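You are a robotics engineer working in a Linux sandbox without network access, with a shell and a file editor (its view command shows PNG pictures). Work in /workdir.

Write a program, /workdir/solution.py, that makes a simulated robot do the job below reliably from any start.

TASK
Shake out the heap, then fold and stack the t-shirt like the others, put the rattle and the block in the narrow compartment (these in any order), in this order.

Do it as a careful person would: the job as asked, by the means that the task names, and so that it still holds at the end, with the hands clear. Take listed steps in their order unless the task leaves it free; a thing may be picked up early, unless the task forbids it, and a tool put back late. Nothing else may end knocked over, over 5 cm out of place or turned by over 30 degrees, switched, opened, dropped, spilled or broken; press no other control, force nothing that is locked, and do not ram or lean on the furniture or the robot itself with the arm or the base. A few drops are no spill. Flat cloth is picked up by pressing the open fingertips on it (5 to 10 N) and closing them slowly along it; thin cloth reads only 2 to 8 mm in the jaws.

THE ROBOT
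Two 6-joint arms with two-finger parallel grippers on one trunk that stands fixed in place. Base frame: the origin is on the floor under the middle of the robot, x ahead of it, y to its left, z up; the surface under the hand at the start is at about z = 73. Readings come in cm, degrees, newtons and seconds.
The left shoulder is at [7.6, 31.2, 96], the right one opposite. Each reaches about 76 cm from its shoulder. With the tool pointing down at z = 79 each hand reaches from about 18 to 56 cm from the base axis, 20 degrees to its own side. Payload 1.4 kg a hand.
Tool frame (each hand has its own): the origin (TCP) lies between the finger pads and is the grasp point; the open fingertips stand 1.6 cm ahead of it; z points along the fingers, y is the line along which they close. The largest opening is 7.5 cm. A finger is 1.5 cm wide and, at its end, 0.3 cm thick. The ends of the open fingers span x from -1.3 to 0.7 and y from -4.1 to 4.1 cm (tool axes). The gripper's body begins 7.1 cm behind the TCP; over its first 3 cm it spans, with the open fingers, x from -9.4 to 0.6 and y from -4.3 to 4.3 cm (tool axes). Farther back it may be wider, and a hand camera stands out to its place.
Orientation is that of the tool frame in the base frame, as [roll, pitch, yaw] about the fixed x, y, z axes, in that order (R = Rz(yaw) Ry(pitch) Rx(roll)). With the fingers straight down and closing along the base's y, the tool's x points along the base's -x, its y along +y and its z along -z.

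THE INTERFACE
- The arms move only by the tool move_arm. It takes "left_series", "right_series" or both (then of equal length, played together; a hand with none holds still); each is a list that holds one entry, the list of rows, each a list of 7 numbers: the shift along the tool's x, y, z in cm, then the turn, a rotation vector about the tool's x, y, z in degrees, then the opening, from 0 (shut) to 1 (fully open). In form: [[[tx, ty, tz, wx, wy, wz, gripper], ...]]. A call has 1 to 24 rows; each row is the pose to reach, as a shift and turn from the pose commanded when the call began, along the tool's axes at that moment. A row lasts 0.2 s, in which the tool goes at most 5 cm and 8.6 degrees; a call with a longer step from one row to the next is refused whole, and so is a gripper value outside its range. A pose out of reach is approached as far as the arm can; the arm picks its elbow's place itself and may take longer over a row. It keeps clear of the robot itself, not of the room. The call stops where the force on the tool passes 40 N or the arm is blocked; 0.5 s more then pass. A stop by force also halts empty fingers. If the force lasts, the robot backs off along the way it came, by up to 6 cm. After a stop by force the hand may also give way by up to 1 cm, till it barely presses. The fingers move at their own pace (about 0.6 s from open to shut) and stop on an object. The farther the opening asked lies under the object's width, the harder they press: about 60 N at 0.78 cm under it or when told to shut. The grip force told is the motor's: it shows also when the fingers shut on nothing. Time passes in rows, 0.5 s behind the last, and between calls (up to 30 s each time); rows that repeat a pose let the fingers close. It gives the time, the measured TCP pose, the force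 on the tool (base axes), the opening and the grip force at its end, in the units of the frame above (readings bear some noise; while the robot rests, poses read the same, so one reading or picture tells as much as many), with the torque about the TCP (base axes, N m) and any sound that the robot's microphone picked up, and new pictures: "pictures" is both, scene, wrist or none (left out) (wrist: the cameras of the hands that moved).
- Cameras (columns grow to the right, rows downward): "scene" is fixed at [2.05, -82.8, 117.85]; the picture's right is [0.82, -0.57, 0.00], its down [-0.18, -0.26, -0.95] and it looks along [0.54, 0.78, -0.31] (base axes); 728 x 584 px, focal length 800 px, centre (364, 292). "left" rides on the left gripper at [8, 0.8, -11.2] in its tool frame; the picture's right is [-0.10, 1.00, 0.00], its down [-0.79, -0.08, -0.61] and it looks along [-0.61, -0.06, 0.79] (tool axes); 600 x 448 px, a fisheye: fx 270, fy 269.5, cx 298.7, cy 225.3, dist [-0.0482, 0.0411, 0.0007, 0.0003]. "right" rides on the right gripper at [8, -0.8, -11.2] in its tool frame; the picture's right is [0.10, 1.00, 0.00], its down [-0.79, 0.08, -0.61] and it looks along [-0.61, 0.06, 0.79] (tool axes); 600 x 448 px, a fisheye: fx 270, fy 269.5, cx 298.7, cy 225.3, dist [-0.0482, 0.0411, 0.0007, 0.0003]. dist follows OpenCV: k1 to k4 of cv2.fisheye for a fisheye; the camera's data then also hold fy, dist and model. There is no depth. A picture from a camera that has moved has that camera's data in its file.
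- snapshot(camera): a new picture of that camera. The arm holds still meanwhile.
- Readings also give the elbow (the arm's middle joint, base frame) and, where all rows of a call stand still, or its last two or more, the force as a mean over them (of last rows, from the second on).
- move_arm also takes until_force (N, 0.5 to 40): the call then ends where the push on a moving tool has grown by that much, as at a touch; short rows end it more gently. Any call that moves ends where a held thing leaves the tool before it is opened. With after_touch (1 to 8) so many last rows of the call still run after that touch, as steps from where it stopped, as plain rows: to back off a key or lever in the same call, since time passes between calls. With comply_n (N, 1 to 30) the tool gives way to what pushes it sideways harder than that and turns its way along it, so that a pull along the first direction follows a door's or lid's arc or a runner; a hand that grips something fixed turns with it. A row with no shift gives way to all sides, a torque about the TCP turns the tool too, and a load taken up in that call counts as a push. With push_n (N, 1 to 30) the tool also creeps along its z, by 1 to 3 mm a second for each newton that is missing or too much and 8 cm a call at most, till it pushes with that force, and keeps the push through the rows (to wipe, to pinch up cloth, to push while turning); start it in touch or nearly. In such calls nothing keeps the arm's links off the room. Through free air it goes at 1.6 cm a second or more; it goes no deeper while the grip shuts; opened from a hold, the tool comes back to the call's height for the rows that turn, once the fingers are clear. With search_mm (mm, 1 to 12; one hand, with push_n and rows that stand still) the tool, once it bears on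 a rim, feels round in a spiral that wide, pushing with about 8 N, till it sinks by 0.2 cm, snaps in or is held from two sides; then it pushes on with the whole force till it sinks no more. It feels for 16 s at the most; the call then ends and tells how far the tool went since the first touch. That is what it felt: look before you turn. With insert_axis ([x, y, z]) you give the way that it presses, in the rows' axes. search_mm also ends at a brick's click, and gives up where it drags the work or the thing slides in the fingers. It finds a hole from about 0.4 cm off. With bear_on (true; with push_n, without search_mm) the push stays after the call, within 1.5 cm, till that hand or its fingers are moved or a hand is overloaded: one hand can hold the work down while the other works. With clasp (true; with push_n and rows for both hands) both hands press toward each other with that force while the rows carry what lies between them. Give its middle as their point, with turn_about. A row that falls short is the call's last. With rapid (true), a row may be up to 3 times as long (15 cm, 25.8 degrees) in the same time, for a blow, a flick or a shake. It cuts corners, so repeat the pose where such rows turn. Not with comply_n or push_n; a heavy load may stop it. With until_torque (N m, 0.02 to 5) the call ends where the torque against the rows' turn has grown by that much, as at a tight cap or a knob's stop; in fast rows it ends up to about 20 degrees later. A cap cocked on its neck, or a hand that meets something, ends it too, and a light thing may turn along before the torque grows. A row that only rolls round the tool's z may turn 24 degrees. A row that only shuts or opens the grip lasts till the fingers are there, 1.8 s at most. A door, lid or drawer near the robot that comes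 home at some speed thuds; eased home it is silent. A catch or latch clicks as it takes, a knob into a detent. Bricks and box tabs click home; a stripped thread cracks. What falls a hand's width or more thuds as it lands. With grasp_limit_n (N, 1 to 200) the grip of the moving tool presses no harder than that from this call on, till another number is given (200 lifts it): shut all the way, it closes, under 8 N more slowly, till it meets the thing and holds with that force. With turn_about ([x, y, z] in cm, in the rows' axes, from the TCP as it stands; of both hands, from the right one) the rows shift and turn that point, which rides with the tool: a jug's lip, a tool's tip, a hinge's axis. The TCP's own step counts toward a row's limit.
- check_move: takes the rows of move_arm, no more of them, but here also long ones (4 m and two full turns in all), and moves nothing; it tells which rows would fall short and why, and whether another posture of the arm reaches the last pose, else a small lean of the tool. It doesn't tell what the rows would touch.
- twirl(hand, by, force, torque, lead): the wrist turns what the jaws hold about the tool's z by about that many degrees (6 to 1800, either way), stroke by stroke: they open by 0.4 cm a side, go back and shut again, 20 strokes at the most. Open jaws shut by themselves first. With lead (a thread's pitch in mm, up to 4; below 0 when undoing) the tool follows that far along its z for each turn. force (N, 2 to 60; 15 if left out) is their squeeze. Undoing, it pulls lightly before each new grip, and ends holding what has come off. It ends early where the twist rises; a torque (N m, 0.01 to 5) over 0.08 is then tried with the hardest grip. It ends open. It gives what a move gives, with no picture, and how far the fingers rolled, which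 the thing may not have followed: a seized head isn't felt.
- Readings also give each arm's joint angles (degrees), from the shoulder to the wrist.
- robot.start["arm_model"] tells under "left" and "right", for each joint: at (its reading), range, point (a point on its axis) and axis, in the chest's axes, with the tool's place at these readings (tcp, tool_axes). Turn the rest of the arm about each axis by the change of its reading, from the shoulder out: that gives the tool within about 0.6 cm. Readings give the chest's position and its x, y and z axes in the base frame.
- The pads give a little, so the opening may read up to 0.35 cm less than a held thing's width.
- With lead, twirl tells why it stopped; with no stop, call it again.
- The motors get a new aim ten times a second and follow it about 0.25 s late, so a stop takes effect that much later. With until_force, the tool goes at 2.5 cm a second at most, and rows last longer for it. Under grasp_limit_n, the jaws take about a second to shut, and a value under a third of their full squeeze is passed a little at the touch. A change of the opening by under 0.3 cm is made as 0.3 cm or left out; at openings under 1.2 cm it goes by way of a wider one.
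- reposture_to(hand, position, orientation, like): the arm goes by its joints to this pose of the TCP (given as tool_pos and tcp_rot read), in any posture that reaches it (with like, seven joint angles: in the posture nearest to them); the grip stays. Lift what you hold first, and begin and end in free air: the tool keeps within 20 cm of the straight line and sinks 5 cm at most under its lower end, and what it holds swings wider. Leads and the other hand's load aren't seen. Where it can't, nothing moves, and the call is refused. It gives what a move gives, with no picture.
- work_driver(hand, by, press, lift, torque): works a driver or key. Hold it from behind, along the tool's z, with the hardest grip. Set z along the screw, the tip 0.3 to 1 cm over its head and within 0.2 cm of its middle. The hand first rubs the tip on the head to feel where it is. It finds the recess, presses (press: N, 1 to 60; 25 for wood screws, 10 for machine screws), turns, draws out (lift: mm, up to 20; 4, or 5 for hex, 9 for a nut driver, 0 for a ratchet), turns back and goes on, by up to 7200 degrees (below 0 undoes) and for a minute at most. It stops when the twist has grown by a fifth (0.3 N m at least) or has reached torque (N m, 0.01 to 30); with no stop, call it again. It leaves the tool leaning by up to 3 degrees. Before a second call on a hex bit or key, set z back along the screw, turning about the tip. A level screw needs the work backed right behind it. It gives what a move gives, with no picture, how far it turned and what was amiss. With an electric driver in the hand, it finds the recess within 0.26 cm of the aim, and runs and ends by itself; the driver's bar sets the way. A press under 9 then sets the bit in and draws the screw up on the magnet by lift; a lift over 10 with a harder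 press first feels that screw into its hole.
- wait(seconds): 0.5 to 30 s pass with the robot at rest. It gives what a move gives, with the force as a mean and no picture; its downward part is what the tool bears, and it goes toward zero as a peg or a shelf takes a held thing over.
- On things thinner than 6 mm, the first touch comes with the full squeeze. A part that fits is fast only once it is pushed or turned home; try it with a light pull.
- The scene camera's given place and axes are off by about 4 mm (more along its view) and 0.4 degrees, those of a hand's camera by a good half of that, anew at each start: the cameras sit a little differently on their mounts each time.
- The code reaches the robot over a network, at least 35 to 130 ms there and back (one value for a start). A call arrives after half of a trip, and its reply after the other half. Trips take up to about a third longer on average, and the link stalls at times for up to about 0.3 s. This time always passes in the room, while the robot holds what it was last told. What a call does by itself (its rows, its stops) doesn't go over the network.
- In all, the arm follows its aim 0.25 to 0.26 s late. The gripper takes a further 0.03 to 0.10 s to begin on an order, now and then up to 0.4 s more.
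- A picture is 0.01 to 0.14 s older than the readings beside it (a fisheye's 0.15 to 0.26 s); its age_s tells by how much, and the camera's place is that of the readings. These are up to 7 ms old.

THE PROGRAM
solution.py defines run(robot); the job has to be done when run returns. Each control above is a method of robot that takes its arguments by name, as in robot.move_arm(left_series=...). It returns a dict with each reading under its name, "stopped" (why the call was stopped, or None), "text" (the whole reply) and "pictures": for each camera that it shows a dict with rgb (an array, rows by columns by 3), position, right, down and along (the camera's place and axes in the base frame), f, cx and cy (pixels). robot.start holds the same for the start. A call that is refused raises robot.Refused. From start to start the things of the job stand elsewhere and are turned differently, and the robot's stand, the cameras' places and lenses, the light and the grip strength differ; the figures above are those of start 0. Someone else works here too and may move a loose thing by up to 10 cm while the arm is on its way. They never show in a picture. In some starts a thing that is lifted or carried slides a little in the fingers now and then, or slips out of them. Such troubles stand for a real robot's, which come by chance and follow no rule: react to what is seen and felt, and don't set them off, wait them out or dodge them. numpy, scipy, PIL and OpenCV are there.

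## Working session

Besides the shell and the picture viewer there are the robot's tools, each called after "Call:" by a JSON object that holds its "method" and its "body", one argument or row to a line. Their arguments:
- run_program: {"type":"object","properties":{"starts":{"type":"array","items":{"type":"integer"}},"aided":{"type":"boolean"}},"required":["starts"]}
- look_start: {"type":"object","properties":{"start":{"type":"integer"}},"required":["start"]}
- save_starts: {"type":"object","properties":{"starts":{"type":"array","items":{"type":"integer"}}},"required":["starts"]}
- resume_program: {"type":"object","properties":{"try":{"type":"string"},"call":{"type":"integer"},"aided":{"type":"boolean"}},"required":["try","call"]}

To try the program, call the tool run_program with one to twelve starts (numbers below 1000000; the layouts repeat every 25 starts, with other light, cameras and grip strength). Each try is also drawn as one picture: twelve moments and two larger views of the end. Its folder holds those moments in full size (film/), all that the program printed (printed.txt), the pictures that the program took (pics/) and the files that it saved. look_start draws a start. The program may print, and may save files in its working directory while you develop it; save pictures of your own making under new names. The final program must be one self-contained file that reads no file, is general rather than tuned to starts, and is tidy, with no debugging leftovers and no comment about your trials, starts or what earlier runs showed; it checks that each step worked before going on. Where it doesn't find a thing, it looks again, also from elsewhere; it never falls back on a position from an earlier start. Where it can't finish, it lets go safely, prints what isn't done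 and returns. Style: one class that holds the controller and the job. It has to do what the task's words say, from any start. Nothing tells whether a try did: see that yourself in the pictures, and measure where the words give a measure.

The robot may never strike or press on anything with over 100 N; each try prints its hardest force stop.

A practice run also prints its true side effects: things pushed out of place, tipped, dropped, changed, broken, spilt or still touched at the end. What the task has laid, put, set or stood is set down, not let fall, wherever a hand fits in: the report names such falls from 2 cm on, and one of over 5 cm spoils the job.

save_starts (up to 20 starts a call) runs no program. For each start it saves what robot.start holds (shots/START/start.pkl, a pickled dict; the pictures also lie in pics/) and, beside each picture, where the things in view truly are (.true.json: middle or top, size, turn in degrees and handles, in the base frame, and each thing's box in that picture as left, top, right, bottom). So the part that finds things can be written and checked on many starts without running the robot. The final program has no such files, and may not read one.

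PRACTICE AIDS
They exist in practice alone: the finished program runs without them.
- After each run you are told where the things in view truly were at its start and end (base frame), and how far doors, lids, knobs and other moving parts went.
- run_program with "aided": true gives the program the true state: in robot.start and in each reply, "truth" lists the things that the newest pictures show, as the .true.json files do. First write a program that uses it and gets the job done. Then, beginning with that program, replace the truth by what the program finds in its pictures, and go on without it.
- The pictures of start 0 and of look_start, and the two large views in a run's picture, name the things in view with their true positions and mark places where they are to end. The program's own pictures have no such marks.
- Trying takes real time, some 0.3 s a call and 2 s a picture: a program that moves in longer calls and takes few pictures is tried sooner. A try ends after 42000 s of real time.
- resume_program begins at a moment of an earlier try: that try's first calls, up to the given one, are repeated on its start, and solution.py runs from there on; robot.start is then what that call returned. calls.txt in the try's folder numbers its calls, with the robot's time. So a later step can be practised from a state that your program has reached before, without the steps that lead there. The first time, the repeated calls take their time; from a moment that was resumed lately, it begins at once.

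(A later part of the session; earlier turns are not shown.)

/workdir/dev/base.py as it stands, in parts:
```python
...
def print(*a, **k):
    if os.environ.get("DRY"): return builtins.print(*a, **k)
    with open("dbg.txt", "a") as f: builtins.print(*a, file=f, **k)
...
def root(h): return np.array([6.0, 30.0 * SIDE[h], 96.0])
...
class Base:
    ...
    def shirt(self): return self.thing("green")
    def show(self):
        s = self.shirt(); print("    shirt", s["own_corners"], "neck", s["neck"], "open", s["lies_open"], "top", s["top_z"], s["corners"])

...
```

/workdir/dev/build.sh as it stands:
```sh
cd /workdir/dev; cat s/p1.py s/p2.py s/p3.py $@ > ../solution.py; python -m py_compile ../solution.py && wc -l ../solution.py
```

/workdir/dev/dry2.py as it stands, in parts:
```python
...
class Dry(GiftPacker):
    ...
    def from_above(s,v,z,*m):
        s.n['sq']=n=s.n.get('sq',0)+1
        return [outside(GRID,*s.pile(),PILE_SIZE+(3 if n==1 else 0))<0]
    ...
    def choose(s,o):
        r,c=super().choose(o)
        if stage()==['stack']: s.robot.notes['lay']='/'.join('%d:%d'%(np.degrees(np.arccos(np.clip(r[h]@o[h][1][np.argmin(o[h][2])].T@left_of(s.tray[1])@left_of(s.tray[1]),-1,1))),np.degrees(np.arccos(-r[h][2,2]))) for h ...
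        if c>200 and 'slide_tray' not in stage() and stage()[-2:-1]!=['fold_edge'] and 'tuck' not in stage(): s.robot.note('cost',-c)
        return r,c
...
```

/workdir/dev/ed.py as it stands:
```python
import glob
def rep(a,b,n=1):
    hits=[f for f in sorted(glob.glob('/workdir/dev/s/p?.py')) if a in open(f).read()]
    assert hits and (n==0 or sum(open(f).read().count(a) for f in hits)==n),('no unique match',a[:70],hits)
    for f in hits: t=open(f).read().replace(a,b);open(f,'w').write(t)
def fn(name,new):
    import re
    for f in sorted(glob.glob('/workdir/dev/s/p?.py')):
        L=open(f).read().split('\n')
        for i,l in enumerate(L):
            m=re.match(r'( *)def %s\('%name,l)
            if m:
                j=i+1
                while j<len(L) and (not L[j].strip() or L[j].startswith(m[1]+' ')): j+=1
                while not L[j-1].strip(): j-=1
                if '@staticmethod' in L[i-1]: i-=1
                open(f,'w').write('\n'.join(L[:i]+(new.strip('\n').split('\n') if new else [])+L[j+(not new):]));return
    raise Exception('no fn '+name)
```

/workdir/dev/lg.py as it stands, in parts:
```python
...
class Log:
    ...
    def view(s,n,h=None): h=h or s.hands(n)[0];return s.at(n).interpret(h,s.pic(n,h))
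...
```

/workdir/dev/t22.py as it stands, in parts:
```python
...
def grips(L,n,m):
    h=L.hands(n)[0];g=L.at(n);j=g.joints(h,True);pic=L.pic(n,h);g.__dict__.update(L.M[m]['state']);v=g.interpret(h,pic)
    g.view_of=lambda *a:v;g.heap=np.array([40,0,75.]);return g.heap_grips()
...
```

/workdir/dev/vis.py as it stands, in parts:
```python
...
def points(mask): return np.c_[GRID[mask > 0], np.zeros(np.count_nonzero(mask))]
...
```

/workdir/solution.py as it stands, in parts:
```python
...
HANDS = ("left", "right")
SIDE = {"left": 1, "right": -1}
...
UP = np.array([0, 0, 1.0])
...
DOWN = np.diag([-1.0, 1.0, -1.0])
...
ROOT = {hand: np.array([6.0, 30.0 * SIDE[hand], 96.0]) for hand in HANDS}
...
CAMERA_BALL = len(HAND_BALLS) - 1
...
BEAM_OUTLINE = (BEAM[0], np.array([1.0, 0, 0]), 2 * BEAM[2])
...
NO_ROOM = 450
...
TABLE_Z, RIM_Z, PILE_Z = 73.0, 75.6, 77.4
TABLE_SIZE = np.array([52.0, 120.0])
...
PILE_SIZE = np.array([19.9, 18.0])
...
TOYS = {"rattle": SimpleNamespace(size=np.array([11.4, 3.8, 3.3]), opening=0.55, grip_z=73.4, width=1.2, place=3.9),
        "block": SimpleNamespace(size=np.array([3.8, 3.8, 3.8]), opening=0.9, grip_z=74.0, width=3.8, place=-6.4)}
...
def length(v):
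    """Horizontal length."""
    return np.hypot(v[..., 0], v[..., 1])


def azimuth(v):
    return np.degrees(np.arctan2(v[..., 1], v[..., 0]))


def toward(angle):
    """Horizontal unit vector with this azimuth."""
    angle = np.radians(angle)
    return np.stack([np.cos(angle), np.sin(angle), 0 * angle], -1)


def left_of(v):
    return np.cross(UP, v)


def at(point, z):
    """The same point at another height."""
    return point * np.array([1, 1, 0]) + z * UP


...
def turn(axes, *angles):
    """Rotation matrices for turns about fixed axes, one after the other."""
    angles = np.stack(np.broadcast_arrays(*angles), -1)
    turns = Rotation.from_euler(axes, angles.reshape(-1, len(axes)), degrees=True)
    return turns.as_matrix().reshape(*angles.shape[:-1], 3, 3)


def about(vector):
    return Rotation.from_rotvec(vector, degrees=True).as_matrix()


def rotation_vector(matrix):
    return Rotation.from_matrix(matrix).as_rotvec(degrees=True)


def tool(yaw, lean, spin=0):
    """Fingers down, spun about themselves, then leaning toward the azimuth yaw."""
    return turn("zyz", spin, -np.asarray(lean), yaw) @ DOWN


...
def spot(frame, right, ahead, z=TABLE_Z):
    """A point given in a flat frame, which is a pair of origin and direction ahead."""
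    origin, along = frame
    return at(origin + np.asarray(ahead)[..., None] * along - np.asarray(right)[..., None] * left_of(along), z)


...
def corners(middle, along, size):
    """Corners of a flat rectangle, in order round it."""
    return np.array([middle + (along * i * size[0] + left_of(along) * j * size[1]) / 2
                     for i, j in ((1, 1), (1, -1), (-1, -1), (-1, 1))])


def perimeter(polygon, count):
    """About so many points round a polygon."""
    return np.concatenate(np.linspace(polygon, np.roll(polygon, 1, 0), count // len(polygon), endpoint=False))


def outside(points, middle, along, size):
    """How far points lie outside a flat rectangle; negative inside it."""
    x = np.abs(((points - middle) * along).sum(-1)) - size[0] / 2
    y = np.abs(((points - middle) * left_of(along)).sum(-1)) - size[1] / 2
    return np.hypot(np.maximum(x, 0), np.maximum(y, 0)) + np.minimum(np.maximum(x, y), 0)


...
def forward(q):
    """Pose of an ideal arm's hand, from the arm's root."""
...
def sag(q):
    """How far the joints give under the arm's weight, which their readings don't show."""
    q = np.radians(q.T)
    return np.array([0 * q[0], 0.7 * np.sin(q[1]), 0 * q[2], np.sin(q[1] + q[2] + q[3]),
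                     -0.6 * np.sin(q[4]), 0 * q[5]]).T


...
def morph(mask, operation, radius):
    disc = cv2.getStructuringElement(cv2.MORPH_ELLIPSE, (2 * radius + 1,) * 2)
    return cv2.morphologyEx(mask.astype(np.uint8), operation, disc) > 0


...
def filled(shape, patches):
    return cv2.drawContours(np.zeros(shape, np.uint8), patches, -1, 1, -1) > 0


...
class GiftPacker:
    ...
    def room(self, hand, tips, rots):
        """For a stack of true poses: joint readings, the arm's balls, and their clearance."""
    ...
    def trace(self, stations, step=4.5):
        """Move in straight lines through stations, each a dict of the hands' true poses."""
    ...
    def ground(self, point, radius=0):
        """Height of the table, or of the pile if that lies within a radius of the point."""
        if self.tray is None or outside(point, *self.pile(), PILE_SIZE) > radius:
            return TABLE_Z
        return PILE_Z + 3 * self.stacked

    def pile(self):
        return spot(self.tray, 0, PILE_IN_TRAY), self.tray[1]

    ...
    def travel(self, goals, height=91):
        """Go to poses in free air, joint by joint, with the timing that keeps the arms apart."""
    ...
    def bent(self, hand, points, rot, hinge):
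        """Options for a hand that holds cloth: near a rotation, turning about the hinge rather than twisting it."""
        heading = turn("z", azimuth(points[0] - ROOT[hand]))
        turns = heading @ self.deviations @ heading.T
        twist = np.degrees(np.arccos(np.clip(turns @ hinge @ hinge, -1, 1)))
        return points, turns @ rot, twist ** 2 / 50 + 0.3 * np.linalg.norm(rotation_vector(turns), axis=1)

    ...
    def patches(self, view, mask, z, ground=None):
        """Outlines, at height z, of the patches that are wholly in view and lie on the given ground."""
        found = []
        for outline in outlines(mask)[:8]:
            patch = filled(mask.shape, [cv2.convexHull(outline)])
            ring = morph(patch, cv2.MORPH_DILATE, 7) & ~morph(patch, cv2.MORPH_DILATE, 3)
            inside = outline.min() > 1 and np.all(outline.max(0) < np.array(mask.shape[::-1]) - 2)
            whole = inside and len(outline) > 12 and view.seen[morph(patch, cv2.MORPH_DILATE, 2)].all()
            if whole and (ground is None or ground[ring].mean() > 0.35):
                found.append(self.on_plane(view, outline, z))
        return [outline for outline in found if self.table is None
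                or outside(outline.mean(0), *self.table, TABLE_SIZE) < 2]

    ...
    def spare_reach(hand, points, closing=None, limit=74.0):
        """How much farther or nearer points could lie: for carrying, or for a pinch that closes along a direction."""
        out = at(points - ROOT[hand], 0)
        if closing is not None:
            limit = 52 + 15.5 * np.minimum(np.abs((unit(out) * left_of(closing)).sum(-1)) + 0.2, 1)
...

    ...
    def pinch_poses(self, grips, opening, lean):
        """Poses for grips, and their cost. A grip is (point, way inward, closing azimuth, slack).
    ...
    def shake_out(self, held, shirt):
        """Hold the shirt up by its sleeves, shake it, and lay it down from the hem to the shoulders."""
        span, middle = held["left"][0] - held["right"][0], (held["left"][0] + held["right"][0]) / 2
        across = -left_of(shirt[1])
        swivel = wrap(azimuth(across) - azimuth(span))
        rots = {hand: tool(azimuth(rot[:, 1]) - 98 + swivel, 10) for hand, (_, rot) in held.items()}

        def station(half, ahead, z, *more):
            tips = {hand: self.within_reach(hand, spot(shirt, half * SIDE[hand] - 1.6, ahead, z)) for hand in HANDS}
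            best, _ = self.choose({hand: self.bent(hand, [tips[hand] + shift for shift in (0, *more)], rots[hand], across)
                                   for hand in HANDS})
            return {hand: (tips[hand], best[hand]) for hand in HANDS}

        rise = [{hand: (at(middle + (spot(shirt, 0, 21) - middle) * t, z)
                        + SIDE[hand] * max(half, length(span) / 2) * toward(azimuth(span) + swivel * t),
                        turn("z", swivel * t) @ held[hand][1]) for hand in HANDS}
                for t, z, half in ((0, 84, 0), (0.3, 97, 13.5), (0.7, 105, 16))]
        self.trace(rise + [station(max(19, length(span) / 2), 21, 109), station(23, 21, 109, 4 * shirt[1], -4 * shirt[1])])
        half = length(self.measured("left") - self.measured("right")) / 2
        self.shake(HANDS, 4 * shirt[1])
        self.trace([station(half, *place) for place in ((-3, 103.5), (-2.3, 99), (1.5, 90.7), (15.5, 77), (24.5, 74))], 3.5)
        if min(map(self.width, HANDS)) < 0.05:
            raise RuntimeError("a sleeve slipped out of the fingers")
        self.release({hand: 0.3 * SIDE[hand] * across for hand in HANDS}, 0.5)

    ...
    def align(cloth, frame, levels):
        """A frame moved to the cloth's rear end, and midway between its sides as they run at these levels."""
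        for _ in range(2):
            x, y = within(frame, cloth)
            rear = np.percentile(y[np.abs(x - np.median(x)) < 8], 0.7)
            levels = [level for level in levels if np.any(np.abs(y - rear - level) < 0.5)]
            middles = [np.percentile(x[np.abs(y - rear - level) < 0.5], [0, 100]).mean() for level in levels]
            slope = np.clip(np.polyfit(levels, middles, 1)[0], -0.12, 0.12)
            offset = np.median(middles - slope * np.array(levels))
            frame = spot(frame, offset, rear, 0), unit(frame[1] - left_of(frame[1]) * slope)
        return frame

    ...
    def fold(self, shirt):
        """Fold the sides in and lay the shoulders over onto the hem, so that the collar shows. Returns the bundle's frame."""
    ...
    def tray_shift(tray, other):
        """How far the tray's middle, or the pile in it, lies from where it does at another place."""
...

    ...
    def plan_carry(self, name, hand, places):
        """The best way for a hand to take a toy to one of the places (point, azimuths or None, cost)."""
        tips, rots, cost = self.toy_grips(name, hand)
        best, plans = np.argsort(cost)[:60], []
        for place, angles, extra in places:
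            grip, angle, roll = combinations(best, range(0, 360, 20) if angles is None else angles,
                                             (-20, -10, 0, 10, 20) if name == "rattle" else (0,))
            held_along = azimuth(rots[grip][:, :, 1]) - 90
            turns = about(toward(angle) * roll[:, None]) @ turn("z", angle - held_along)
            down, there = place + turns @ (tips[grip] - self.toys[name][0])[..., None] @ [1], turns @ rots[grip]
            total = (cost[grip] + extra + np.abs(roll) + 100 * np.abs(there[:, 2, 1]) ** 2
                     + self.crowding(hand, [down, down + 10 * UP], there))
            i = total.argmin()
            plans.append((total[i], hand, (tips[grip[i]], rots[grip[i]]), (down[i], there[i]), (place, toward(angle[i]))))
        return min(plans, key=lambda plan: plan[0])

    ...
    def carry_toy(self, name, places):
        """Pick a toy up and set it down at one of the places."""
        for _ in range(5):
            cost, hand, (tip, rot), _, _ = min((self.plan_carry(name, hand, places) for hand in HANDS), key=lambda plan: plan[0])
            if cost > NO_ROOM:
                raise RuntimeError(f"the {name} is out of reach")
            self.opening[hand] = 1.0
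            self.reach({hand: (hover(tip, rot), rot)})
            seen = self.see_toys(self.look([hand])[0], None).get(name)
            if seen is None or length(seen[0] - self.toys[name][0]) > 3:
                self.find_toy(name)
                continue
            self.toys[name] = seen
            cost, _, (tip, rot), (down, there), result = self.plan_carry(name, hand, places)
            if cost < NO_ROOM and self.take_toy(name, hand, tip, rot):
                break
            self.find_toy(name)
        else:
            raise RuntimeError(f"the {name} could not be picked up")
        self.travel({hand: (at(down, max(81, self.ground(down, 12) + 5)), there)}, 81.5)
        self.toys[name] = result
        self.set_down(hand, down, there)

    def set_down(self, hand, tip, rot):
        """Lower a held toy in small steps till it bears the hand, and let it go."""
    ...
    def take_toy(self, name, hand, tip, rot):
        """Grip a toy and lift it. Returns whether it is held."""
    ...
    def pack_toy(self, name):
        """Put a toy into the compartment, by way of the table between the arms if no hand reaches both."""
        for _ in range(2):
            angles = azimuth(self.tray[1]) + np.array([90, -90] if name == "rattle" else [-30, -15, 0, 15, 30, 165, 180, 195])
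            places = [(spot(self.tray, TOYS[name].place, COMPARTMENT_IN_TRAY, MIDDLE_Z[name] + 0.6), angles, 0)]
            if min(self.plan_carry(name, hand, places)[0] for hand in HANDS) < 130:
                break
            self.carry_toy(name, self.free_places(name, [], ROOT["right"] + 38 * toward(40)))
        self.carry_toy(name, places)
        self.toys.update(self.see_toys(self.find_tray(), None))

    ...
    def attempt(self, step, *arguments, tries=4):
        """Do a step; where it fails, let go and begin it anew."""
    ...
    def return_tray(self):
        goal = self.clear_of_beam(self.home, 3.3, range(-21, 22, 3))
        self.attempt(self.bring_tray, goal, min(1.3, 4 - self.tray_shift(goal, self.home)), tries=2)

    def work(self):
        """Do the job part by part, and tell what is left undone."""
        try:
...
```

```bash
cd /workdir/dev; python - <<'E'
from ed import *
rep('''            ring = morph(patch, cv2.MORPH_DILATE, 7) & ~morph(patch, cv2.MORPH_DILATE, 3)
''','''            around = morph(patch, cv2.MORPH_DILATE, 7) & ~morph(patch, cv2.MORPH_DILATE, 3)
''')
rep("ground[ring].mean()","ground[around].mean()")
rep('''        self.attempt(self.bring_tray, goal, min(1.3, 4 - self.tray_shift(goal, self.home)), tries=2)
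''','''        self.attempt(self.bring_tray, goal, min(1.3, 4 - self.tray_shift(goal, self.home)), tries=2)
        if self.stacked and outside(perimeter(corners(*self.pile(), PILE_SIZE), 80), *BEAM_OUTLINE).min() < -1.5:
            print("Not done: keeping the shirt clear of the robot (the tray's place lies under its beam).")
''')
E
bash build.sh; cd ..; python -m pyflakes solution.py 2>&1 | head; awk '{ if (length($0)>125) c++ } END {print c" long lines"}' solution.py; awk '{ if (length($0)>125) print NR": "length($0) }' solution.py | tr '\n' ' '; python - <<'E'
import ast,re
src=open('/workdir/solution.py').read();t=ast.parse(src)
names=[n.name for n in ast.walk(t) if isinstance(n,ast.FunctionDef)]+[x.id for n in t.body if isinstance(n,ast.Assign) for a in n.targets for x in ast.walk(a) if isinstance(x,ast.Name)]
print('unused',[n for n in names if len(re.findall(r'\b'+n+r'\b',src))<2])
print('no doc',[n.name for n in ast.walk(t) if isinstance(n,ast.FunctionDef) and not ast.get_docstring(n)])
E
ls runs/034_start160/pics | head -12; ls runs/034_start160/pics | tail -4; cat runs/034_start160/pics/$(ls runs/034_start160/pics | grep json | tail -1); head -5 runs/034_start160/calls.txt | cut -c1-200
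```

```text
1624 ../solution.py
python3.13: No module named pyflakes
13 long lines
353: 126 361: 127 575: 126 687: 126 1152: 130 1225: 126 1260: 127 1263: 131 1284: 127 1378: 127 1454: 129 1511: 126 1539: 126 unused ['__init__']
no doc ['unit', 'azimuth', 'left_of', 'wrap', 'about', 'rotation_vector', 'combinations', 'ring', 'to_pixels', 'to_rays', 'commonest', 'morph', 'filled', 'run', '__init__', 'read_pose', 'width', 'joints', 'measured', 'from_wall', 'balls', 'pile', 'rest', 'jaws', 'camera', 'on_plane', 'view_of', 'see_toys', 'landmarks', 'shake', 'see_shirt', 'see_bundle', 'tray_path', 'easiest', 'packed', 'pack_toys', 'stack_shirt', 'fill_compartment', 'return_tray', 'poses', 'misfit', 'station']
000_left.json
000_left.png
000_right.json
000_right.png
000_scene.json
000_scene.png
002_left.json
002_left.png
002_right.json
002_right.png
004_left.json
004_left.png
256_right.json
256_right.png
259_right.json
259_right.png
{"position": [11.59, -41.33, 123.45], "right": [-0.1689, 0.6326, -0.7559], "down": [0.807, 0.529, 0.2624], "along": [0.5658, -0.5657, -0.5998], "f": 270.0, "cx": 298.7, "cy": 225.3, "fy": 269.5, "dist": [-0.0482, 0.0411, 0.0007, 0.0003], "model": "fisheye", "age_s": 0.167}1 2.0 s move_arm
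2 2.8 s move_arm
3 5.0 s move_arm
4 5.8 s move_arm
5 7.6 s move_arm
```

```bash
cd /workdir; awk '{ if (length($0)>120) print NR": "$0 }' solution.py
```

```text
353:         gap[:, CAMERA_BALL] = np.minimum(gap[:, CAMERA_BALL], np.linalg.norm(balls[:, CAMERA_BALL] - ROOT[hand], axis=1) - 11)
361:         boxes += [(middle, turn("z", azimuth(along)), TOYS[name].size / 2, 0.7) for name, (middle, along) in self.toys.items()]
575:             balls.append([self.room(hand, point[best] if point.ndim > 1 else point, candidates[best])[1] for point in points])
687:         back, height, roll, spin = combinations(range(-16, 57, 8), range(20, 57, 4), range(-24, 25, 12), range(-120, 121, 15))
689:         rots = turn("z", heading) @ turn("xzy", roll, spin, -np.degrees(np.arctan2(back, height))) @ DOWN @ turn("y", 16)
712:                                 tool(heading - 12 * sweep, lean, 25 * sweep)) for hand, (heading, lean) in zip(HANDS, stop)})
779:                 self.root[hand] = ROOT[hand] + errors[6:] + forward(usual)[0] - forward(usual + errors[:6] + sag(usual))[0]
780:             places = {name: guess + np.r_[shift, 0] for name, guess, shift in zip(names, guesses, x[18:].reshape(-1, 2))}
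808:             top, bare_top, wooden, soft = self.from_above(view, RIM_Z, body, view.table, view.wood, view.pink | view.cloth)
827:             mask = filled(mask.shape, [part for part in parts if cv2.contourArea(part) > 0.15 * cv2.contourArea(parts[0])])
919:             margins += [np.max([self.spare_reach(either, spot(shirt, x * side, y), left_of(along)) for either in HANDS], 0)
942:             tips = at(tip, TABLE_Z + 0.2) + np.r_[np.outer([4, 1.8, 0.9, 0.4, 0], UP), -np.outer([0.25, 0.7, 1], beyond)]
958:         return {hand: (grips[hand][0] + rot[:, 1] * (rot[:, 1] @ outward[hand]), rot) for hand, rot in rots.items()}, cost
1014:                 self.trace([{hand: (tip + rise * UP, rot) for hand, (tip, rot) in held.items()} for rise in (4, 1)], 2.8)
1068:             best, _ = self.choose({hand: self.bent(hand, [tips[hand] + shift for shift in (0, *more)], rots[hand], across)
1076:         self.trace(rise + [station(max(19, length(span) / 2), 21, 109), station(23, 21, 109, 4 * shirt[1], -4 * shirt[1])])
1079:         self.trace([station(half, *place) for place in ((-3, 103.5), (-2.3, 99), (1.5, 90.7), (15.5, 77), (24.5, 74))], 3.5)
1101:         """Hold the shirt down near its hem with the left hand, and sweep its flaps open with the right, just above it."""
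1108:         rots, _ = self.choose({hand: ([point, point + 6 * UP], tool(azimuth(shirt[1]) + 100 * SIDE[hand] + yaw, lean), cost)
1119:         self.trace([{"right": (spot(shirt, *place, TABLE_Z + 8), rots["right"])} for place in (strokes[-1].end, (-8, 27))])
1125:         return all(length(cloth - point).min() < slack for point in points[outside(points, *self.table, TABLE_SIZE) < -1])
1152:         hand = min(HANDS, key=lambda hand: self.pinch_poses({hand: grip}, opening, 10)[1] + abs(length(target - ROOT[hand]) - 40))
1225:         """Fold the sides in and lay the shoulders over onto the hem, so that the collar shows. Returns the bundle's frame."""
1260:         rots, _ = self.choose({hand: self.bent(hand, [lay[-1][hand], lay[-3][hand]], turn("z", swivel) @ held[hand][1], across)
1263:         carry = [{hand: (spot((start + (end - start) * t, toward(azimuth(fold[1]) + swivel * t)), sides[hand], 0, 83.6 + hang - t),
1277:         return [(spot(edge, place, out + 2, PILE_Z - 0.6), spot(edge, place, 0.2 - 0.6 * again, PILE_Z - 0.6 + 0.5 * again))
1284:         choices = [self.choose({hand: (points, tool(yaw, lean), np.abs(lean - 13) + abs(length(points[0] - ROOT[hand]) - 40))})
1378:                 self.trace([{"right": (tip, turn("z", swivel * t) @ rot)} for tip, t in zip(tips[1:], np.arange(1, 6) / 5)], 2)
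1430:             plans.append((total[i], hand, (tips[grip[i]], rots[grip[i]]), (down[i], there[i]), (place, toward(angle[i]))))
1454:             cost, hand, (tip, rot), _, _ = min((self.plan_carry(name, hand, places) for hand in HANDS), key=lambda plan: plan[0])
1511:                     + 3 * np.maximum(np.abs(length(points - ROOT[hand]) - 38) - 12, 0) + 0.4 * np.maximum(16 - brink, 0) ** 2)
1539:             angles = azimuth(self.tray[1]) + np.array([90, -90] if name == "rattle" else [-30, -15, 0, 15, 30, 165, 180, 195])
```

```bash
cd /workdir/dev; rm -rf s034b; cp -r s s034b; cat dry2.py | cut -c1-220; cat dall.sh; cat ed.py
```

```text
"""dry2.py layouts [v]: the job on a kinematic stand-in with perfect sight"""
import sys,pickle,time,inspect,traceback
exec(compile(''.join(open(f'/workdir/dev/s/p{i}.py').read() for i in (1,2,3)),'sol','exec'))
def _tw():
    import sys
    f=sys._getframe()
    while f:
        if f.f_code.co_name=='take_toy': return 3.7 if f.f_locals['name']=='block' else 1.2
        f=f.f_back
    return .8
np.set_printoptions(precision=1,suppress=True,linewidth=200,legacy='1.25')
LAY=pickle.load(open('/workdir/dev/layouts.pkl','rb'));V=len(sys.argv)>2
def stage():
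    f=sys._getframe();n=[]
    while f: 
        if f.f_code.co_filename=='sol': n.append(f.f_code.co_name)
        f=f.f_back
    return [x for x in n[::-1] if x not in ('run','send','drive','trace','<lambda>','<genexpr>','attempt','work','stack_shirt','spread','fill_compartment')]
class Fake:
    class Refused(Exception): pass
    def __init__(s,st):
        s.start=st;s.cur=dict(st);s.t=0;s.notes={};s.times={};s.rows=[]
        s.p={h:(np.array(st[h+'_tool_pos']),turn('xyz',*st[h+'_tcp_rot'])) for h in HANDS}
    def note(s,k,v): k='.'.join(stage()[:1]+stage()[1:][-1:])+':'+k;s.notes[k]=min(s.notes.get(k,1e9),round(float(v),1))
    def move_arm(s,**kw):
        k=3 if kw.get('rapid') else 1;P0=dict(s.p);H=[h for h in HANDS if h+'_series' in kw];n=len(kw[H[0]+'_series'][0]);assert 0<n<=24
        for i in range(n):
            for h in H:
                r=np.array(kw[h+'_series'][0][i]);p0,R0=P0[h];p,R=p0+R0@r[:3],R0@about(r[3:6]);assert 0<=r[6]<=1
                assert np.linalg.norm(p-s.p[h][0])<=5*k and np.linalg.norm(rotation_vector(R@s.p[h][1].T))<=8.6*k,('step',np.linalg.norm(p-s.p[h][0]),np.linalg.norm(rotation_vector(R@s.p[h][1].T)))
                s.p[h]=(p,R);s.cur[h+'_tool_pos']=list(p);s.cur[h+'_tcp_rot']=list(Rotation.from_matrix(R).as_euler('xyz',degrees=True));s.cur[h+'_grip_width']=max(0 if 'shake_off' in stage() else _tw(),7.5*r[6])
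            B={h:s.g.room(h,s.p[h][0]-s.p[h][1]@TCP,s.p[h][1][None]) for h in HANDS}
            s.rows.append((stage(),dict(s.p),{h:B[h][0][0] for h in HANDS}))
            for h in H:
                q=B[h][0][0];over=np.maximum(q-JOINT_HIGH,JOINT_LOW-q).max()
                if -50<B[h][2][0]<-.8 and 'lower' not in stage() and 'jaws' not in stage(): s.note(h[0]+'gap',B[h][2][0])
                if over>3: s.note(h[0]+'lim',-over)
                if s.g.table is not None and s.g.from_wall(s.p[h][0])<1.5: s.note('wall',s.g.from_wall(s.p[h][0]))
            a=arms_gap(B['left'][1][0],B['right'][1][0])
            if a<2: s.note('arms',a)
        s.t+=.2*n+.6;s.times[stage()[0]]=s.times.get(stage()[0],0)+.2*n+.6;s.cur['stopped']=None;return dict(s.cur)
def poly(frame,P):
    X=spot(frame,*np.array(P,float).T);m=np.zeros(GRID.shape[:2],np.uint8);cv2.fillPoly(m,[((X-GRID[0,0])[:,1::-1]*CELLS_PER_CM).astype(np.int32)],1);return GRID[m>0].astype(float)
def sym(h): h=np.array(h,float);return np.r_[h,h[::-1]*[-1,1]]
HEAP=(np.array([(80,762),(100,742),(92,700),(100,655),(185,650),(235,610),(295,568),(308,598),(350,612),(388,648),(383,678),(342,688),(340,862),(290,865),(260,838),(195,822),(162,843)])-[240,720])/14*[1,-1]
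class Dry(GiftPacker):
    def attempt(s,f,*a,tries=0): s.troubles=();return f(*a)
    def look(s,hands): s.send({h:[s.aim[h]] for h in hands});return [SimpleNamespace(cloth=0)]*len(hands)
    def calibrate(s,v): return dict(heap=s.heap0[0])
    def see_table(s,*a): f=toward(s.L['yaw']);return f*(s.L['off']+26)+left_of(f)*(s.heap0[0]@left_of(f)-4),f
    def see_tray(s,v): return s.tray or (at(np.array(s.L['tray']['centre']),0),toward(s.L['tray']['yaw']+90))
    def see_pile(s,v): return spot(s.tray,0,PILE_IN_TRAY),s.tray[1]
    def note_toys(s,v): s.toys={**{n:(np.array(s.L[n]['centre']),toward(s.L[n]['yaw'])) for n in TOYS},**s.toys}
    def from_above(s,v,z,*m):
        s.n['sq']=n=s.n.get('sq',0)+1
        return [outside(GRID,*s.pile(),PILE_SIZE+(3 if n==1 else 0))<0]
    def see_toys(s,*a): return dict(s.toys)
    def plan_shirt(s): s.plan=super().plan_shirt();return s.plan
    def choose(s,o):
        r,c=super().choose(o)
        if stage()==['stack']: s.robot.notes['lay']='/'.join('%d:%d'%(np.degrees(np.arccos(np.clip(r[h]@o[h][1][np.argmin(o[h][2])].T@left_of(s.tray[1])@left_of(s.tray[1]),-1,1))),np.degrees(np.arccos(-r[h][2,2]))) for h
        if c>200 and 'slide_tray' not in stage() and stage()[-2:-1]!=['fold_edge'] and 'tuck' not in stage(): s.robot.note('cost',-c)
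        return r,c
    def pinch(s,grips,*a,**k):
        out=super().pinch(grips,*a,**k);st=stage()
        off=[abs(wrap(azimuth(out[h][1][:,1])-grips[h][2],180)) for h in grips];tilt=max(abs(np.degrees(np.arcsin(s.pose(h)[1][2,1]))) for h in grips)
        gap=arms_gap(s.balls('left'),s.balls('right'))
        if tilt>2: s.robot.note('TILT',-tilt)
        if st[-1] in ('fold','stack') or st[-2:] in (['fold','pinch'],['stack','pinch']): s.robot.notes[st[0][:6]]='%d/%d,g%.1f'%(*off,gap)
        return out
    def carry_toy(s,n,*a,**k): p=s.toys[n];super().carry_toy(n,*a,**k);s.moves.append((n,p,s.toys[n]))
    def slide_tray(s,g): s.trays.append(s.tray);s.paths+=s.tray_path(s.tray,g);super().slide_tray(g)
    def see_cloth(s,v,z,hands=HANDS):
        s.view_of(v,hands)
        st=stage();s.n[st[0]]=n=s.n.get(st[0],0)+1
        if 'pick_heap' in st: return poly((s.heap0[0]+(n-1)*9*unit(ROOT['left']-s.heap0[0]),s.heap0[1]),HEAP)
        if 'fold_sides' in st and n>1: return poly(s.plan,np.clip(sym([(13.5,0),(8.5,20),(8.5,36.5),(4.8,38.5)]),[-8.3 if n>3 else -13,-9],[8.3 if n>2 else 20,50]))
        if 'smooth' in st and n==2: return poly(s.plan,np.clip(SHIRT,[-15,-9],[16,50]))
        if 'see_bundle' in st: return poly(s.plan,sym([(8.7,-.5),(8.7,18.7)]))
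        return poly(s.plan,SHIRT)
if __name__=='__main__':
  ims=[]
  for k in eval(sys.argv[1]):
    L=LAY[k];r=Fake(L['start']);g=r.g=Dry(r);g.L=L;g.n={};g.moves=[];g.trays=[];g.paths=[];c=np.array(L['green']['centre']);g.heap0=c,toward(azimuth(np.array(L['green']['neck'])-c)+23);t=time.time();err=''
    try: g.work()
    except Exception as e: err='EXC '+repr(e)+' '+str([f'{f.name}:{f.lineno}' for f in traceback.extract_tb(e.__traceback__)][2:])
    print(k,'a %.0f'%(azimuth(g.plan[1])%360) if hasattr(g,'plan') else '','T %.0f+%.0f'%(r.t,time.time()-t),'toys',len(g.moves),' '.join(f'{a}={b}' for a,b in r.notes.items()),err,flush=True)
    if V: print({a:round(b) for a,b in r.times.items()})
    im=np.full((360,380,3),255,np.uint8);px=lambda X:np.int32(np.c_[(70-X[:,1])*2.3,(115-X[:,0])*2.3])
    def draw(X,c,w=1): cv2.polylines(im,[px(np.array(X))],True,c,w)
    draw(corners(*g.table,TABLE_SIZE),(0,0,0));draw(corners(*BEAM_OUTLINE),(90,90,90));draw(spot(g.heap0,*HEAP.T),(0,200,0))
    for h in HANDS: draw(ROOT[h]+67.5*toward(np.arange(0,360,5)),(200,200,200))
    if hasattr(g,'plan'): draw(spot(g.plan,*SHIRT.T),(0,120,0),2)
    for T in g.paths: draw(corners(*T,TRAY_SIZE),(200,230,255))
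    for i,T in enumerate(g.trays+[g.tray]*(g.tray is not None)): draw(corners(*T,TRAY_SIZE),(0,120,220),1+(i==0))
    for n,a,b in g.moves:
        col=(255,0,0) if n=='rattle' else (0,0,255);draw(corners(*a,TOYS[n].size),col);draw(corners(*b,TOYS[n].size),col);draw([a[0],b[0]],col)
    cv2.putText(im,str(k),(5,55),0,.8,(0,0,0),2);ims.append(im[30:330])
  ims+=[ims[0]*0]*(-len(ims)%5);cv2.imwrite('/tmp/v.png',np.vstack([np.hstack(ims[i:i+5]) for i in range(0,len(ims),5)]))
  if len(sys.argv)>3:
    for st,P,Q in r.rows:
        if sys.argv[3] in '.'.join(st): print('.'.join(st[1:]),*[f"{(P[h][0]-P[h][1]@TCP).round()} {Q[h].round()}" for h in HANDS],round(float(arms_gap(*[g.room(h,P[h][0]-P[h][1]@TCP,P[h][1][None])[1][0] for h in HANDS])
export OMP_NUM_THREADS=1 OPENBLAS_NUM_THREADS=1; cd /workdir/dev
sed "s#/tmp/v.png#/tmp/v1.png#" dry2.py > /tmp/dry2a.py
python /tmp/dry2a.py "[4,6,8,9,10,13,15,19,20,16]" > /tmp/a.txt & python dry2.py "[0,1,2,3,5,7,11,12,14,17,18,21,22,23,24]" > /tmp/b.txt; wait; cat /tmp/a.txt /tmp/b.txt
python -c "
import cv2,numpy as np;cv2.imwrite('/tmp/v.png',np.vstack([cv2.imread('/tmp/v1.png'),cv2.imread('/tmp/v.png')]))"
import glob
def rep(a,b,n=1):
    hits=[f for f in sorted(glob.glob('/workdir/dev/s/p?.py')) if a in open(f).read()]
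    assert hits and (n==0 or sum(open(f).read().count(a) for f in hits)==n),('no unique match',a[:70],hits)
    for f in hits: t=open(f).read().replace(a,b);open(f,'w').write(t)
def fn(name,new):
    import re
    for f in sorted(glob.glob('/workdir/dev/s/p?.py')):
        L=open(f).read().split('\n')
        for i,l in enumerate(L):
            m=re.match(r'( *)def %s\('%name,l)
            if m:
                j=i+1
                while j<len(L) and (not L[j].strip() or L[j].startswith(m[1]+' ')): j+=1
                while not L[j-1].strip(): j-=1
                if '@staticmethod' in L[i-1]: i-=1
                open(f,'w').write('\n'.join(L[:i]+(new.strip('\n').split('\n') if new else [])+L[j+(not new):]));return
    raise Exception('no fn '+name)
```

```bash
cd /workdir/dev; cat > tidy1.py <<'E'
from ed import *
import re
rep('''        gap[:, CAMERA_BALL] = np.minimum(gap[:, CAMERA_BALL], np.linalg.norm(balls[:, CAMERA_BALL] - ROOT[hand], axis=1) - 11)
''','''        from_shoulder = np.linalg.norm(balls[:, CAMERA_BALL] - ROOT[hand], axis=1) - 11
        gap[:, CAMERA_BALL] = np.minimum(gap[:, CAMERA_BALL], from_shoulder)
''')
rep('''        boxes += [(middle, turn("z", azimuth(along)), TOYS[name].size / 2, 0.7) for name, (middle, along) in self.toys.items()]
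''','''        boxes += [(middle, turn("z", azimuth(along)), TOYS[name].size / 2, 0.7)
                  for name, (middle, along) in self.toys.items()]
''')
rep('''            balls.append([self.room(hand, point[best] if point.ndim > 1 else point, candidates[best])[1] for point in points])
''','''            balls.append([self.room(hand, point[best] if point.ndim > 1 else point, candidates[best])[1]
                          for point in points])
''')
rep('''        back, height, roll, spin = combinations(range(-16, 57, 8), range(20, 57, 4), range(-24, 25, 12), range(-120, 121, 15))
''','''        back, height, roll, spin = combinations(range(-16, 57, 8), range(20, 57, 4),
                                                range(-24, 25, 12), range(-120, 121, 15))
''')
rep('''        rots = turn("z", heading) @ turn("xzy", roll, spin, -np.degrees(np.arctan2(back, height))) @ DOWN @ turn("y", 16)
''','''        slant = np.degrees(np.arctan2(back, height))
        rots = turn("z", heading) @ turn("xzy", roll, spin, -slant) @ DOWN @ turn("y", 16)
''')
rep('''                                tool(heading - 12 * sweep, lean, 25 * sweep)) for hand, (heading, lean) in zip(HANDS, stop)})
''','''                                tool(heading - 12 * sweep, lean, 25 * sweep))
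                         for hand, (heading, lean) in zip(HANDS, stop)})
''')
rep('''                self.root[hand] = ROOT[hand] + errors[6:] + forward(usual)[0] - forward(usual + errors[:6] + sag(usual))[0]
            places = {name: guess + np.r_[shift, 0] for name, guess, shift in zip(names, guesses, x[18:].reshape(-1, 2))}
''','''                usual_tip = forward(usual + errors[:6] + sag(usual))[0]
                self.root[hand] = ROOT[hand] + errors[6:] + forward(usual)[0] - usual_tip
            shifts = x[18:].reshape(-1, 2)
            places = {name: guess + np.r_[shift, 0] for name, guess, shift in zip(names, guesses, shifts)}
''')
rep('''            top, bare_top, wooden, soft = self.from_above(view, RIM_Z, body, view.table, view.wood, view.pink | view.cloth)
''','''            top, bare_top, wooden, soft = self.from_above(view, RIM_Z, body, view.table,
                                                          view.wood, view.pink | view.cloth)
''')
rep('''            mask = filled(mask.shape, [part for part in parts if cv2.contourArea(part) > 0.15 * cv2.contourArea(parts[0])])
''','''            parts = [part for part in parts if cv2.contourArea(part) > 0.15 * cv2.contourArea(parts[0])]
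            mask = filled(mask.shape, parts)
''')
rep('''            margins += [np.max([self.spare_reach(either, spot(shirt, x * side, y), left_of(along)) for either in HANDS], 0)
                        for x, y in ((21, 27), (14, 4.5))]
''','''            margins += [np.max([self.spare_reach(either, point, left_of(along)) for either in HANDS], 0)
                        for point in (spot(shirt, 21 * side, 27), spot(shirt, 14 * side, 4.5))]
''')
rep('''            tips = at(tip, TABLE_Z + 0.2) + np.r_[np.outer([4, 1.8, 0.9, 0.4, 0], UP), -np.outer([0.25, 0.7, 1], beyond)]
''','''            descent = np.r_[np.outer([4, 1.8, 0.9, 0.4, 0], UP), -np.outer([0.25, 0.7, 1], beyond)]
            tips = at(tip, TABLE_Z + 0.2) + descent
''')
rep('''        return {hand: (grips[hand][0] + rot[:, 1] * (rot[:, 1] @ outward[hand]), rot) for hand, rot in rots.items()}, cost
''','''        poses = {hand: (grips[hand][0] + rot[:, 1] * (rot[:, 1] @ outward[hand]), rot) for hand, rot in rots.items()}
        return poses, cost
''')
rep('''                self.trace([{hand: (tip + rise * UP, rot) for hand, (tip, rot) in held.items()} for rise in (4, 1)], 2.8)
''','''                self.trace([{hand: (tip + rise * UP, rot) for hand, (tip, rot) in held.items()}
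                            for rise in (4, 1)], 2.8)
''')
rep('''            best, _ = self.choose({hand: self.bent(hand, [tips[hand] + shift for shift in (0, *more)], rots[hand], across)
                                   for hand in HANDS})
''','''            best, _ = self.choose({hand: self.bent(hand, [tip + shift for shift in (0, *more)], rots[hand], across)
                                   for hand, tip in tips.items()})
''')
rep('''        self.trace(rise + [station(max(19, length(span) / 2), 21, 109), station(23, 21, 109, 4 * shirt[1], -4 * shirt[1])])
''','''        swing = 4 * shirt[1]
        self.trace(rise + [station(max(19, length(span) / 2), 21, 109), station(23, 21, 109, swing, -swing)])
''')
rep('''        self.shake(HANDS, 4 * shirt[1])
        self.trace([station(half, *place) for place in ((-3, 103.5), (-2.3, 99), (1.5, 90.7), (15.5, 77), (24.5, 74))], 3.5)
''','''        self.shake(HANDS, swing)
        laying = (-3, 103.5), (-2.3, 99), (1.5, 90.7), (15.5, 77), (24.5, 74)
        self.trace([station(half, ahead, z) for ahead, z in laying], 3.5)
''')
rep('''"""Hold the shirt down near its hem with the left hand, and sweep its flaps open with the right, just above it."""''','''"""Hold the shirt down near its hem with the left hand, and sweep its flaps open with the right."""''')
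rep('''        rots, _ = self.choose({hand: ([point, point + 6 * UP], tool(azimuth(shirt[1]) + 100 * SIDE[hand] + yaw, lean), cost)
                               for hand, point in points.items()})
''','''        sideways = {hand: tool(azimuth(shirt[1]) + 100 * SIDE[hand] + yaw, lean) for hand in HANDS}
        rots, _ = self.choose({hand: ([point, point + 6 * UP], sideways[hand], cost) for hand, point in points.items()})
''')
rep('''        self.trace([{"right": (spot(shirt, *place, TABLE_Z + 8), rots["right"])} for place in (strokes[-1].end, (-8, 27))])
''','''        self.trace([{"right": (spot(shirt, *place, TABLE_Z + 8), rots["right"])}
                    for place in (strokes[-1].end, (-8, 27))])
''')
rep('''        return all(length(cloth - point).min() < slack for point in points[outside(points, *self.table, TABLE_SIZE) < -1])
''','''        on_table = outside(points, *self.table, TABLE_SIZE) < -1
        return all(length(cloth - point).min() < slack for point in points[on_table])
''')
rep('''        hand = min(HANDS, key=lambda hand: self.pinch_poses({hand: grip}, opening, 10)[1] + abs(length(target - ROOT[hand]) - 40))
''','''        costs = {hand: self.pinch_poses({hand: grip}, opening, 10)[1] + abs(length(target - ROOT[hand]) - 40)
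                 for hand in HANDS}
        hand = min(HANDS, key=costs.get)
''')
rep('''"""Fold the sides in and lay the shoulders over onto the hem, so that the collar shows. Returns the bundle's frame."""''','''"""Fold the sides in and the shoulders onto the hem, so that the collar shows. Returns the bundle's frame."""''')
rep('''        rots, _ = self.choose({hand: self.bent(hand, [lay[-1][hand], lay[-3][hand]], turn("z", swivel) @ held[hand][1], across)
                               for hand in HANDS})
        start, end = spot(fold, 0, 1.2 + 0.5 * hang), spot(pile, 0, 12)
        carry = [{hand: (spot((start + (end - start) * t, toward(azimuth(fold[1]) + swivel * t)), sides[hand], 0, 83.6 + hang - t),
                         about(t * rotation_vector(rots[hand] @ rot.T)) @ rot) for hand, (_, rot) in held.items()}
                 for t in (0.33, 0.67, 1)]
''','''        rots, _ = self.choose({hand: self.bent(hand, [lay[-1][hand], lay[-3][hand]], turn("z", swivel) @ rot, across)
                               for hand, (_, rot) in held.items()})
        start, end = spot(fold, 0, 1.2 + 0.5 * hang), spot(pile, 0, 12)
        frames = {t: (start + (end - start) * t, toward(azimuth(fold[1]) + swivel * t)) for t in (0.33, 0.67, 1)}
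        carry = [{hand: (spot(frame, sides[hand], 0, 83.6 + hang - t),
                         about(t * rotation_vector(rots[hand] @ rot.T)) @ rot) for hand, (_, rot) in held.items()}
                 for t, frame in frames.items()]
''')
rep('''        return [(spot(edge, place, out + 2, PILE_Z - 0.6), spot(edge, place, 0.2 - 0.6 * again, PILE_Z - 0.6 + 0.5 * again))
''','''        z = PILE_Z - 0.6
        return [(spot(edge, place, out + 2, z), spot(edge, place, 0.2 - 0.6 * again, z + 0.5 * again))
''')
rep('''        choices = [self.choose({hand: (points, tool(yaw, lean), np.abs(lean - 13) + abs(length(points[0] - ROOT[hand]) - 40))})
                   for hand in HANDS]
''','''        costs = {hand: np.abs(lean - 13) + abs(length(points[0] - ROOT[hand]) - 40) for hand in HANDS}
        choices = [self.choose({hand: (points, tool(yaw, lean), costs[hand])}) for hand in HANDS]
''')
rep('''                self.trace([{"right": (tip, turn("z", swivel * t) @ rot)} for tip, t in zip(tips[1:], np.arange(1, 6) / 5)], 2)
''','''                self.trace([{"right": (tip, turn("z", swivel * t) @ rot)}
                            for tip, t in zip(tips[1:], np.arange(1, 6) / 5)], 2)
''')
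rep('''        """The best way for a hand to take a toy to one of the places (point, azimuths or None, cost)."""
''','''        """The best way for a hand to take a toy to one of the places (point, azimuths or None, cost).

        A plan holds its cost, the hand's poses for gripping and for letting go, and how the toy then lies.
        """
''')
rep('''            plans.append((total[i], hand, (tips[grip[i]], rots[grip[i]]), (down[i], there[i]), (place, toward(angle[i]))))
        return min(plans, key=lambda plan: plan[0])
''','''            plans.append(SimpleNamespace(cost=total[i], grip=(tips[grip[i]], rots[grip[i]]),
                                         down=(down[i], there[i]), result=(place, toward(angle[i]))))
        return min(plans, key=lambda plan: plan.cost)
''')
rep('''            cost, hand, (tip, rot), _, _ = min((self.plan_carry(name, hand, places) for hand in HANDS), key=lambda plan: plan[0])
            if cost > NO_ROOM:
                raise RuntimeError(f"the {name} is out of reach")
            self.opening[hand] = 1.0
''','''            plans = {hand: self.plan_carry(name, hand, places) for hand in HANDS}
            hand = min(HANDS, key=lambda hand: plans[hand].cost)
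            if plans[hand].cost > NO_ROOM:
                raise RuntimeError(f"the {name} is out of reach")
            tip, rot = plans[hand].grip
            self.opening[hand] = 1.0
''')
rep('''            cost, _, (tip, rot), (down, there), result = self.plan_carry(name, hand, places)
            if cost < NO_ROOM and self.take_toy(name, hand, tip, rot):
''','''            plan = self.plan_carry(name, hand, places)
            if plan.cost < NO_ROOM and self.take_toy(name, hand, *plan.grip):
''')
rep('''        self.travel({hand: (at(down, max(81, self.ground(down, 12) + 5)), there)}, 81.5)
        self.toys[name] = result
        self.set_down(hand, down, there)
''','''        tip, rot = plan.down
        self.travel({hand: (at(tip, max(81, self.ground(tip, 12) + 5)), rot)}, 81.5)
        self.toys[name] = plan.result
        self.set_down(hand, tip, rot)
''')
rep("self.plan_carry(name, hand, places)[0] for hand in HANDS) < 130","self.plan_carry(name, hand, places).cost for hand in HANDS) < 130")
rep('''                    + 3 * np.maximum(np.abs(length(points - ROOT[hand]) - 38) - 12, 0) + 0.4 * np.maximum(16 - brink, 0) ** 2)
''','''                    + 3 * np.maximum(np.abs(length(points - ROOT[hand]) - 38) - 12, 0)
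                    + 0.4 * np.maximum(16 - brink, 0) ** 2)
''')
rep('''        for _ in range(2):
            angles = azimuth(self.tray[1]) + np.array([90, -90] if name == "rattle" else [-30, -15, 0, 15, 30, 165, 180, 195])
''','''        swivels = np.array([90, -90] if name == "rattle" else [-30, -15, 0, 15, 30, 165, 180, 195])
        for _ in range(2):
            angles = azimuth(self.tray[1]) + swivels
''')
DOC=dict(
 wrap="An angle brought between plus and minus half a period.",
 combinations="All combinations of the choices, as one array for each of them.",
 ring="Eight points on a level circle.",
 to_pixels="Where rays, given in a camera's axes, land in its picture.",
 to_rays="The rays, in a camera's axes, that land on these pixels.",
 commonest="The value between low and high around which most values lie.",
 read_pose="A hand's pose as the motors tell it.",
 joints="The joint readings for a hand's commanded pose, or for its measured one.",
 measured="Where a hand's fingertips truly are.",
 from_wall="How far points lie in front of the wall behind the table.",
 balls="The balls that cover an arm as it stands.",
 pile="The flat frame of the pile in the tray.",
 rest="The pose in which a hand waits out of the way.",
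 jaws="Open or shut the jaws where the hands stand.",
 camera="The true place and axes of the camera that took a view.",
 on_plane="The points at height z that pixels of a view show.",
 view_of="Look at a polygon with the hand that sees it best.",
 see_toys="The middles and directions of the toys that a view shows.",
 landmarks="The middles of the things that a view shows whole.",
 shake="Swing the hands quickly to and fro.",
 tray_path="Places of the tray on a way that bends round the robot's beam.",
 easiest="The toy that a hand gets at best.",
 packed="Whether a toy was last seen wholly inside the narrow compartment.",
 pack_toys="Put the toys that are still outside into the compartment, and check that both lie in it.",
 stack_shirt="Shake out the heap, fold the shirt and lay it on the pile.",
 return_tray="Slide the tray back to where it stood, as far as the stack's height allows.",
)
import glob
for f in glob.glob('s/p?.py'):
    t=open(f).read()
    for k,d in DOC.items():
        t=re.sub(r'^( *)(def %s\(.*\):\n)(?! *""")'%k,lambda m:f'{m[1]}{m[2]}{m[1]}    """{d}"""\n',t,flags=re.M)
    open(f,'w').write(t)
E
python tidy1.py; bash build.sh; awk '{ if (length($0)>120) print NR": "$0 }' ../solution.py
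# equivalence: hash of all commands
sed -e "s#^exec(compile.*#exec(compile(''.join(open(f'/workdir/dev/{sys.argv.pop()}/p{i}.py').read() if 0 else open(f'/workdir/dev/{SRC}/p{i}.py').read() for i in (1,2,3)),'sol','exec'))#" -e "s#^import sys,pickle#import os,hashlib;SRC=os.environ['SRC']\nimport sys,pickle#" -e "s#    if V: print({a:round#    print(hashlib.md5(repr([[np.round(P[h][0],5).tolist() for h in HANDS] for _,P,_ in r.rows]).encode()).hexdigest(),len(r.rows))\n    if V: print({a:round#" dry2.py > dry3.py
export OMP_NUM_THREADS=1 OPENBLAS_NUM_THREADS=1
(SRC=s034b python dry3.py "[9,3,10,16,6]" > /tmp/a.txt &  SRC=s python dry3.py "[9,3,10,16,6]" > /tmp/b.txt; wait); cat /tmp/a.txt; echo; cat /tmp/b.txt
```

```text
1681 ../solution.py
Not done: keeping the shirt clear of the robot (the tray's place lies under its beam).
9 a 220 T 402+40 toys 5 fold=5/10,g5.4 stack=0/5,g5.5 lay=0:42/0:18 
71c0c25d2f17870d52f3e221ebb079e6 1331
3 a 180 T 426+30 toys 5 fold=0/0,g7.8 stack=0/0,g7.5 lay=0:34/11:24 
b4d4a023502fe5286ff3e651ae807c39 1437
10 a 225 T 420+31 toys 4 fold=5/10,g5.2 stack=5/10,g3.5 lay=6:47/0:6 
8ea4890d960dbe7afebe5b62d0b7b689 1436
16 a 180 T 387+41 toys 4 fold=0/0,g7.5 stack=0/0,g7.8 lay=6:40/15:34 
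e3f6688b4902506c6e95017642fd0071 1304
Not done: keeping the shirt clear of the robot (the tray's place lies under its beam).
6 a 220 T 421+30 toys 5 fold=5/10,g5.1 stack=0/10,g4.9 lay=6:48/0:17 
be5706cd17c3fb6574afe9cbe4fea0ed 1396

Not done: keeping the shirt clear of the robot (the tray's place lies under its beam).
9 a 220 T 402+35 toys 5 fold=5/10,g5.4 stack=0/5,g5.5 lay=0:42/0:18 
71c0c25d2f17870d52f3e221ebb079e6 1331
3 a 180 T 426+31 toys 5 fold=0/0,g7.8 stack=0/0,g7.5 lay=0:34/11:24 
b4d4a023502fe5286ff3e651ae807c39 1437
10 a 225 T 420+34 toys 4 fold=5/10,g5.2 stack=5/10,g3.5 lay=6:47/0:6 
8ea4890d960dbe7afebe5b62d0b7b689 1436
16 a 180 T 387+30 toys 4 fold=0/0,g7.5 stack=0/0,g7.8 lay=6:40/15:34 
e3f6688b4902506c6e95017642fd0071 1304
Not done: keeping the shirt clear of the robot (the tray's place lies under its beam).
6 a 220 T 421+30 toys 5 fold=5/10,g5.1 stack=0/10,g4.9 lay=6:48/0:17 
be5706cd17c3fb6574afe9cbe4fea0ed 1396
```

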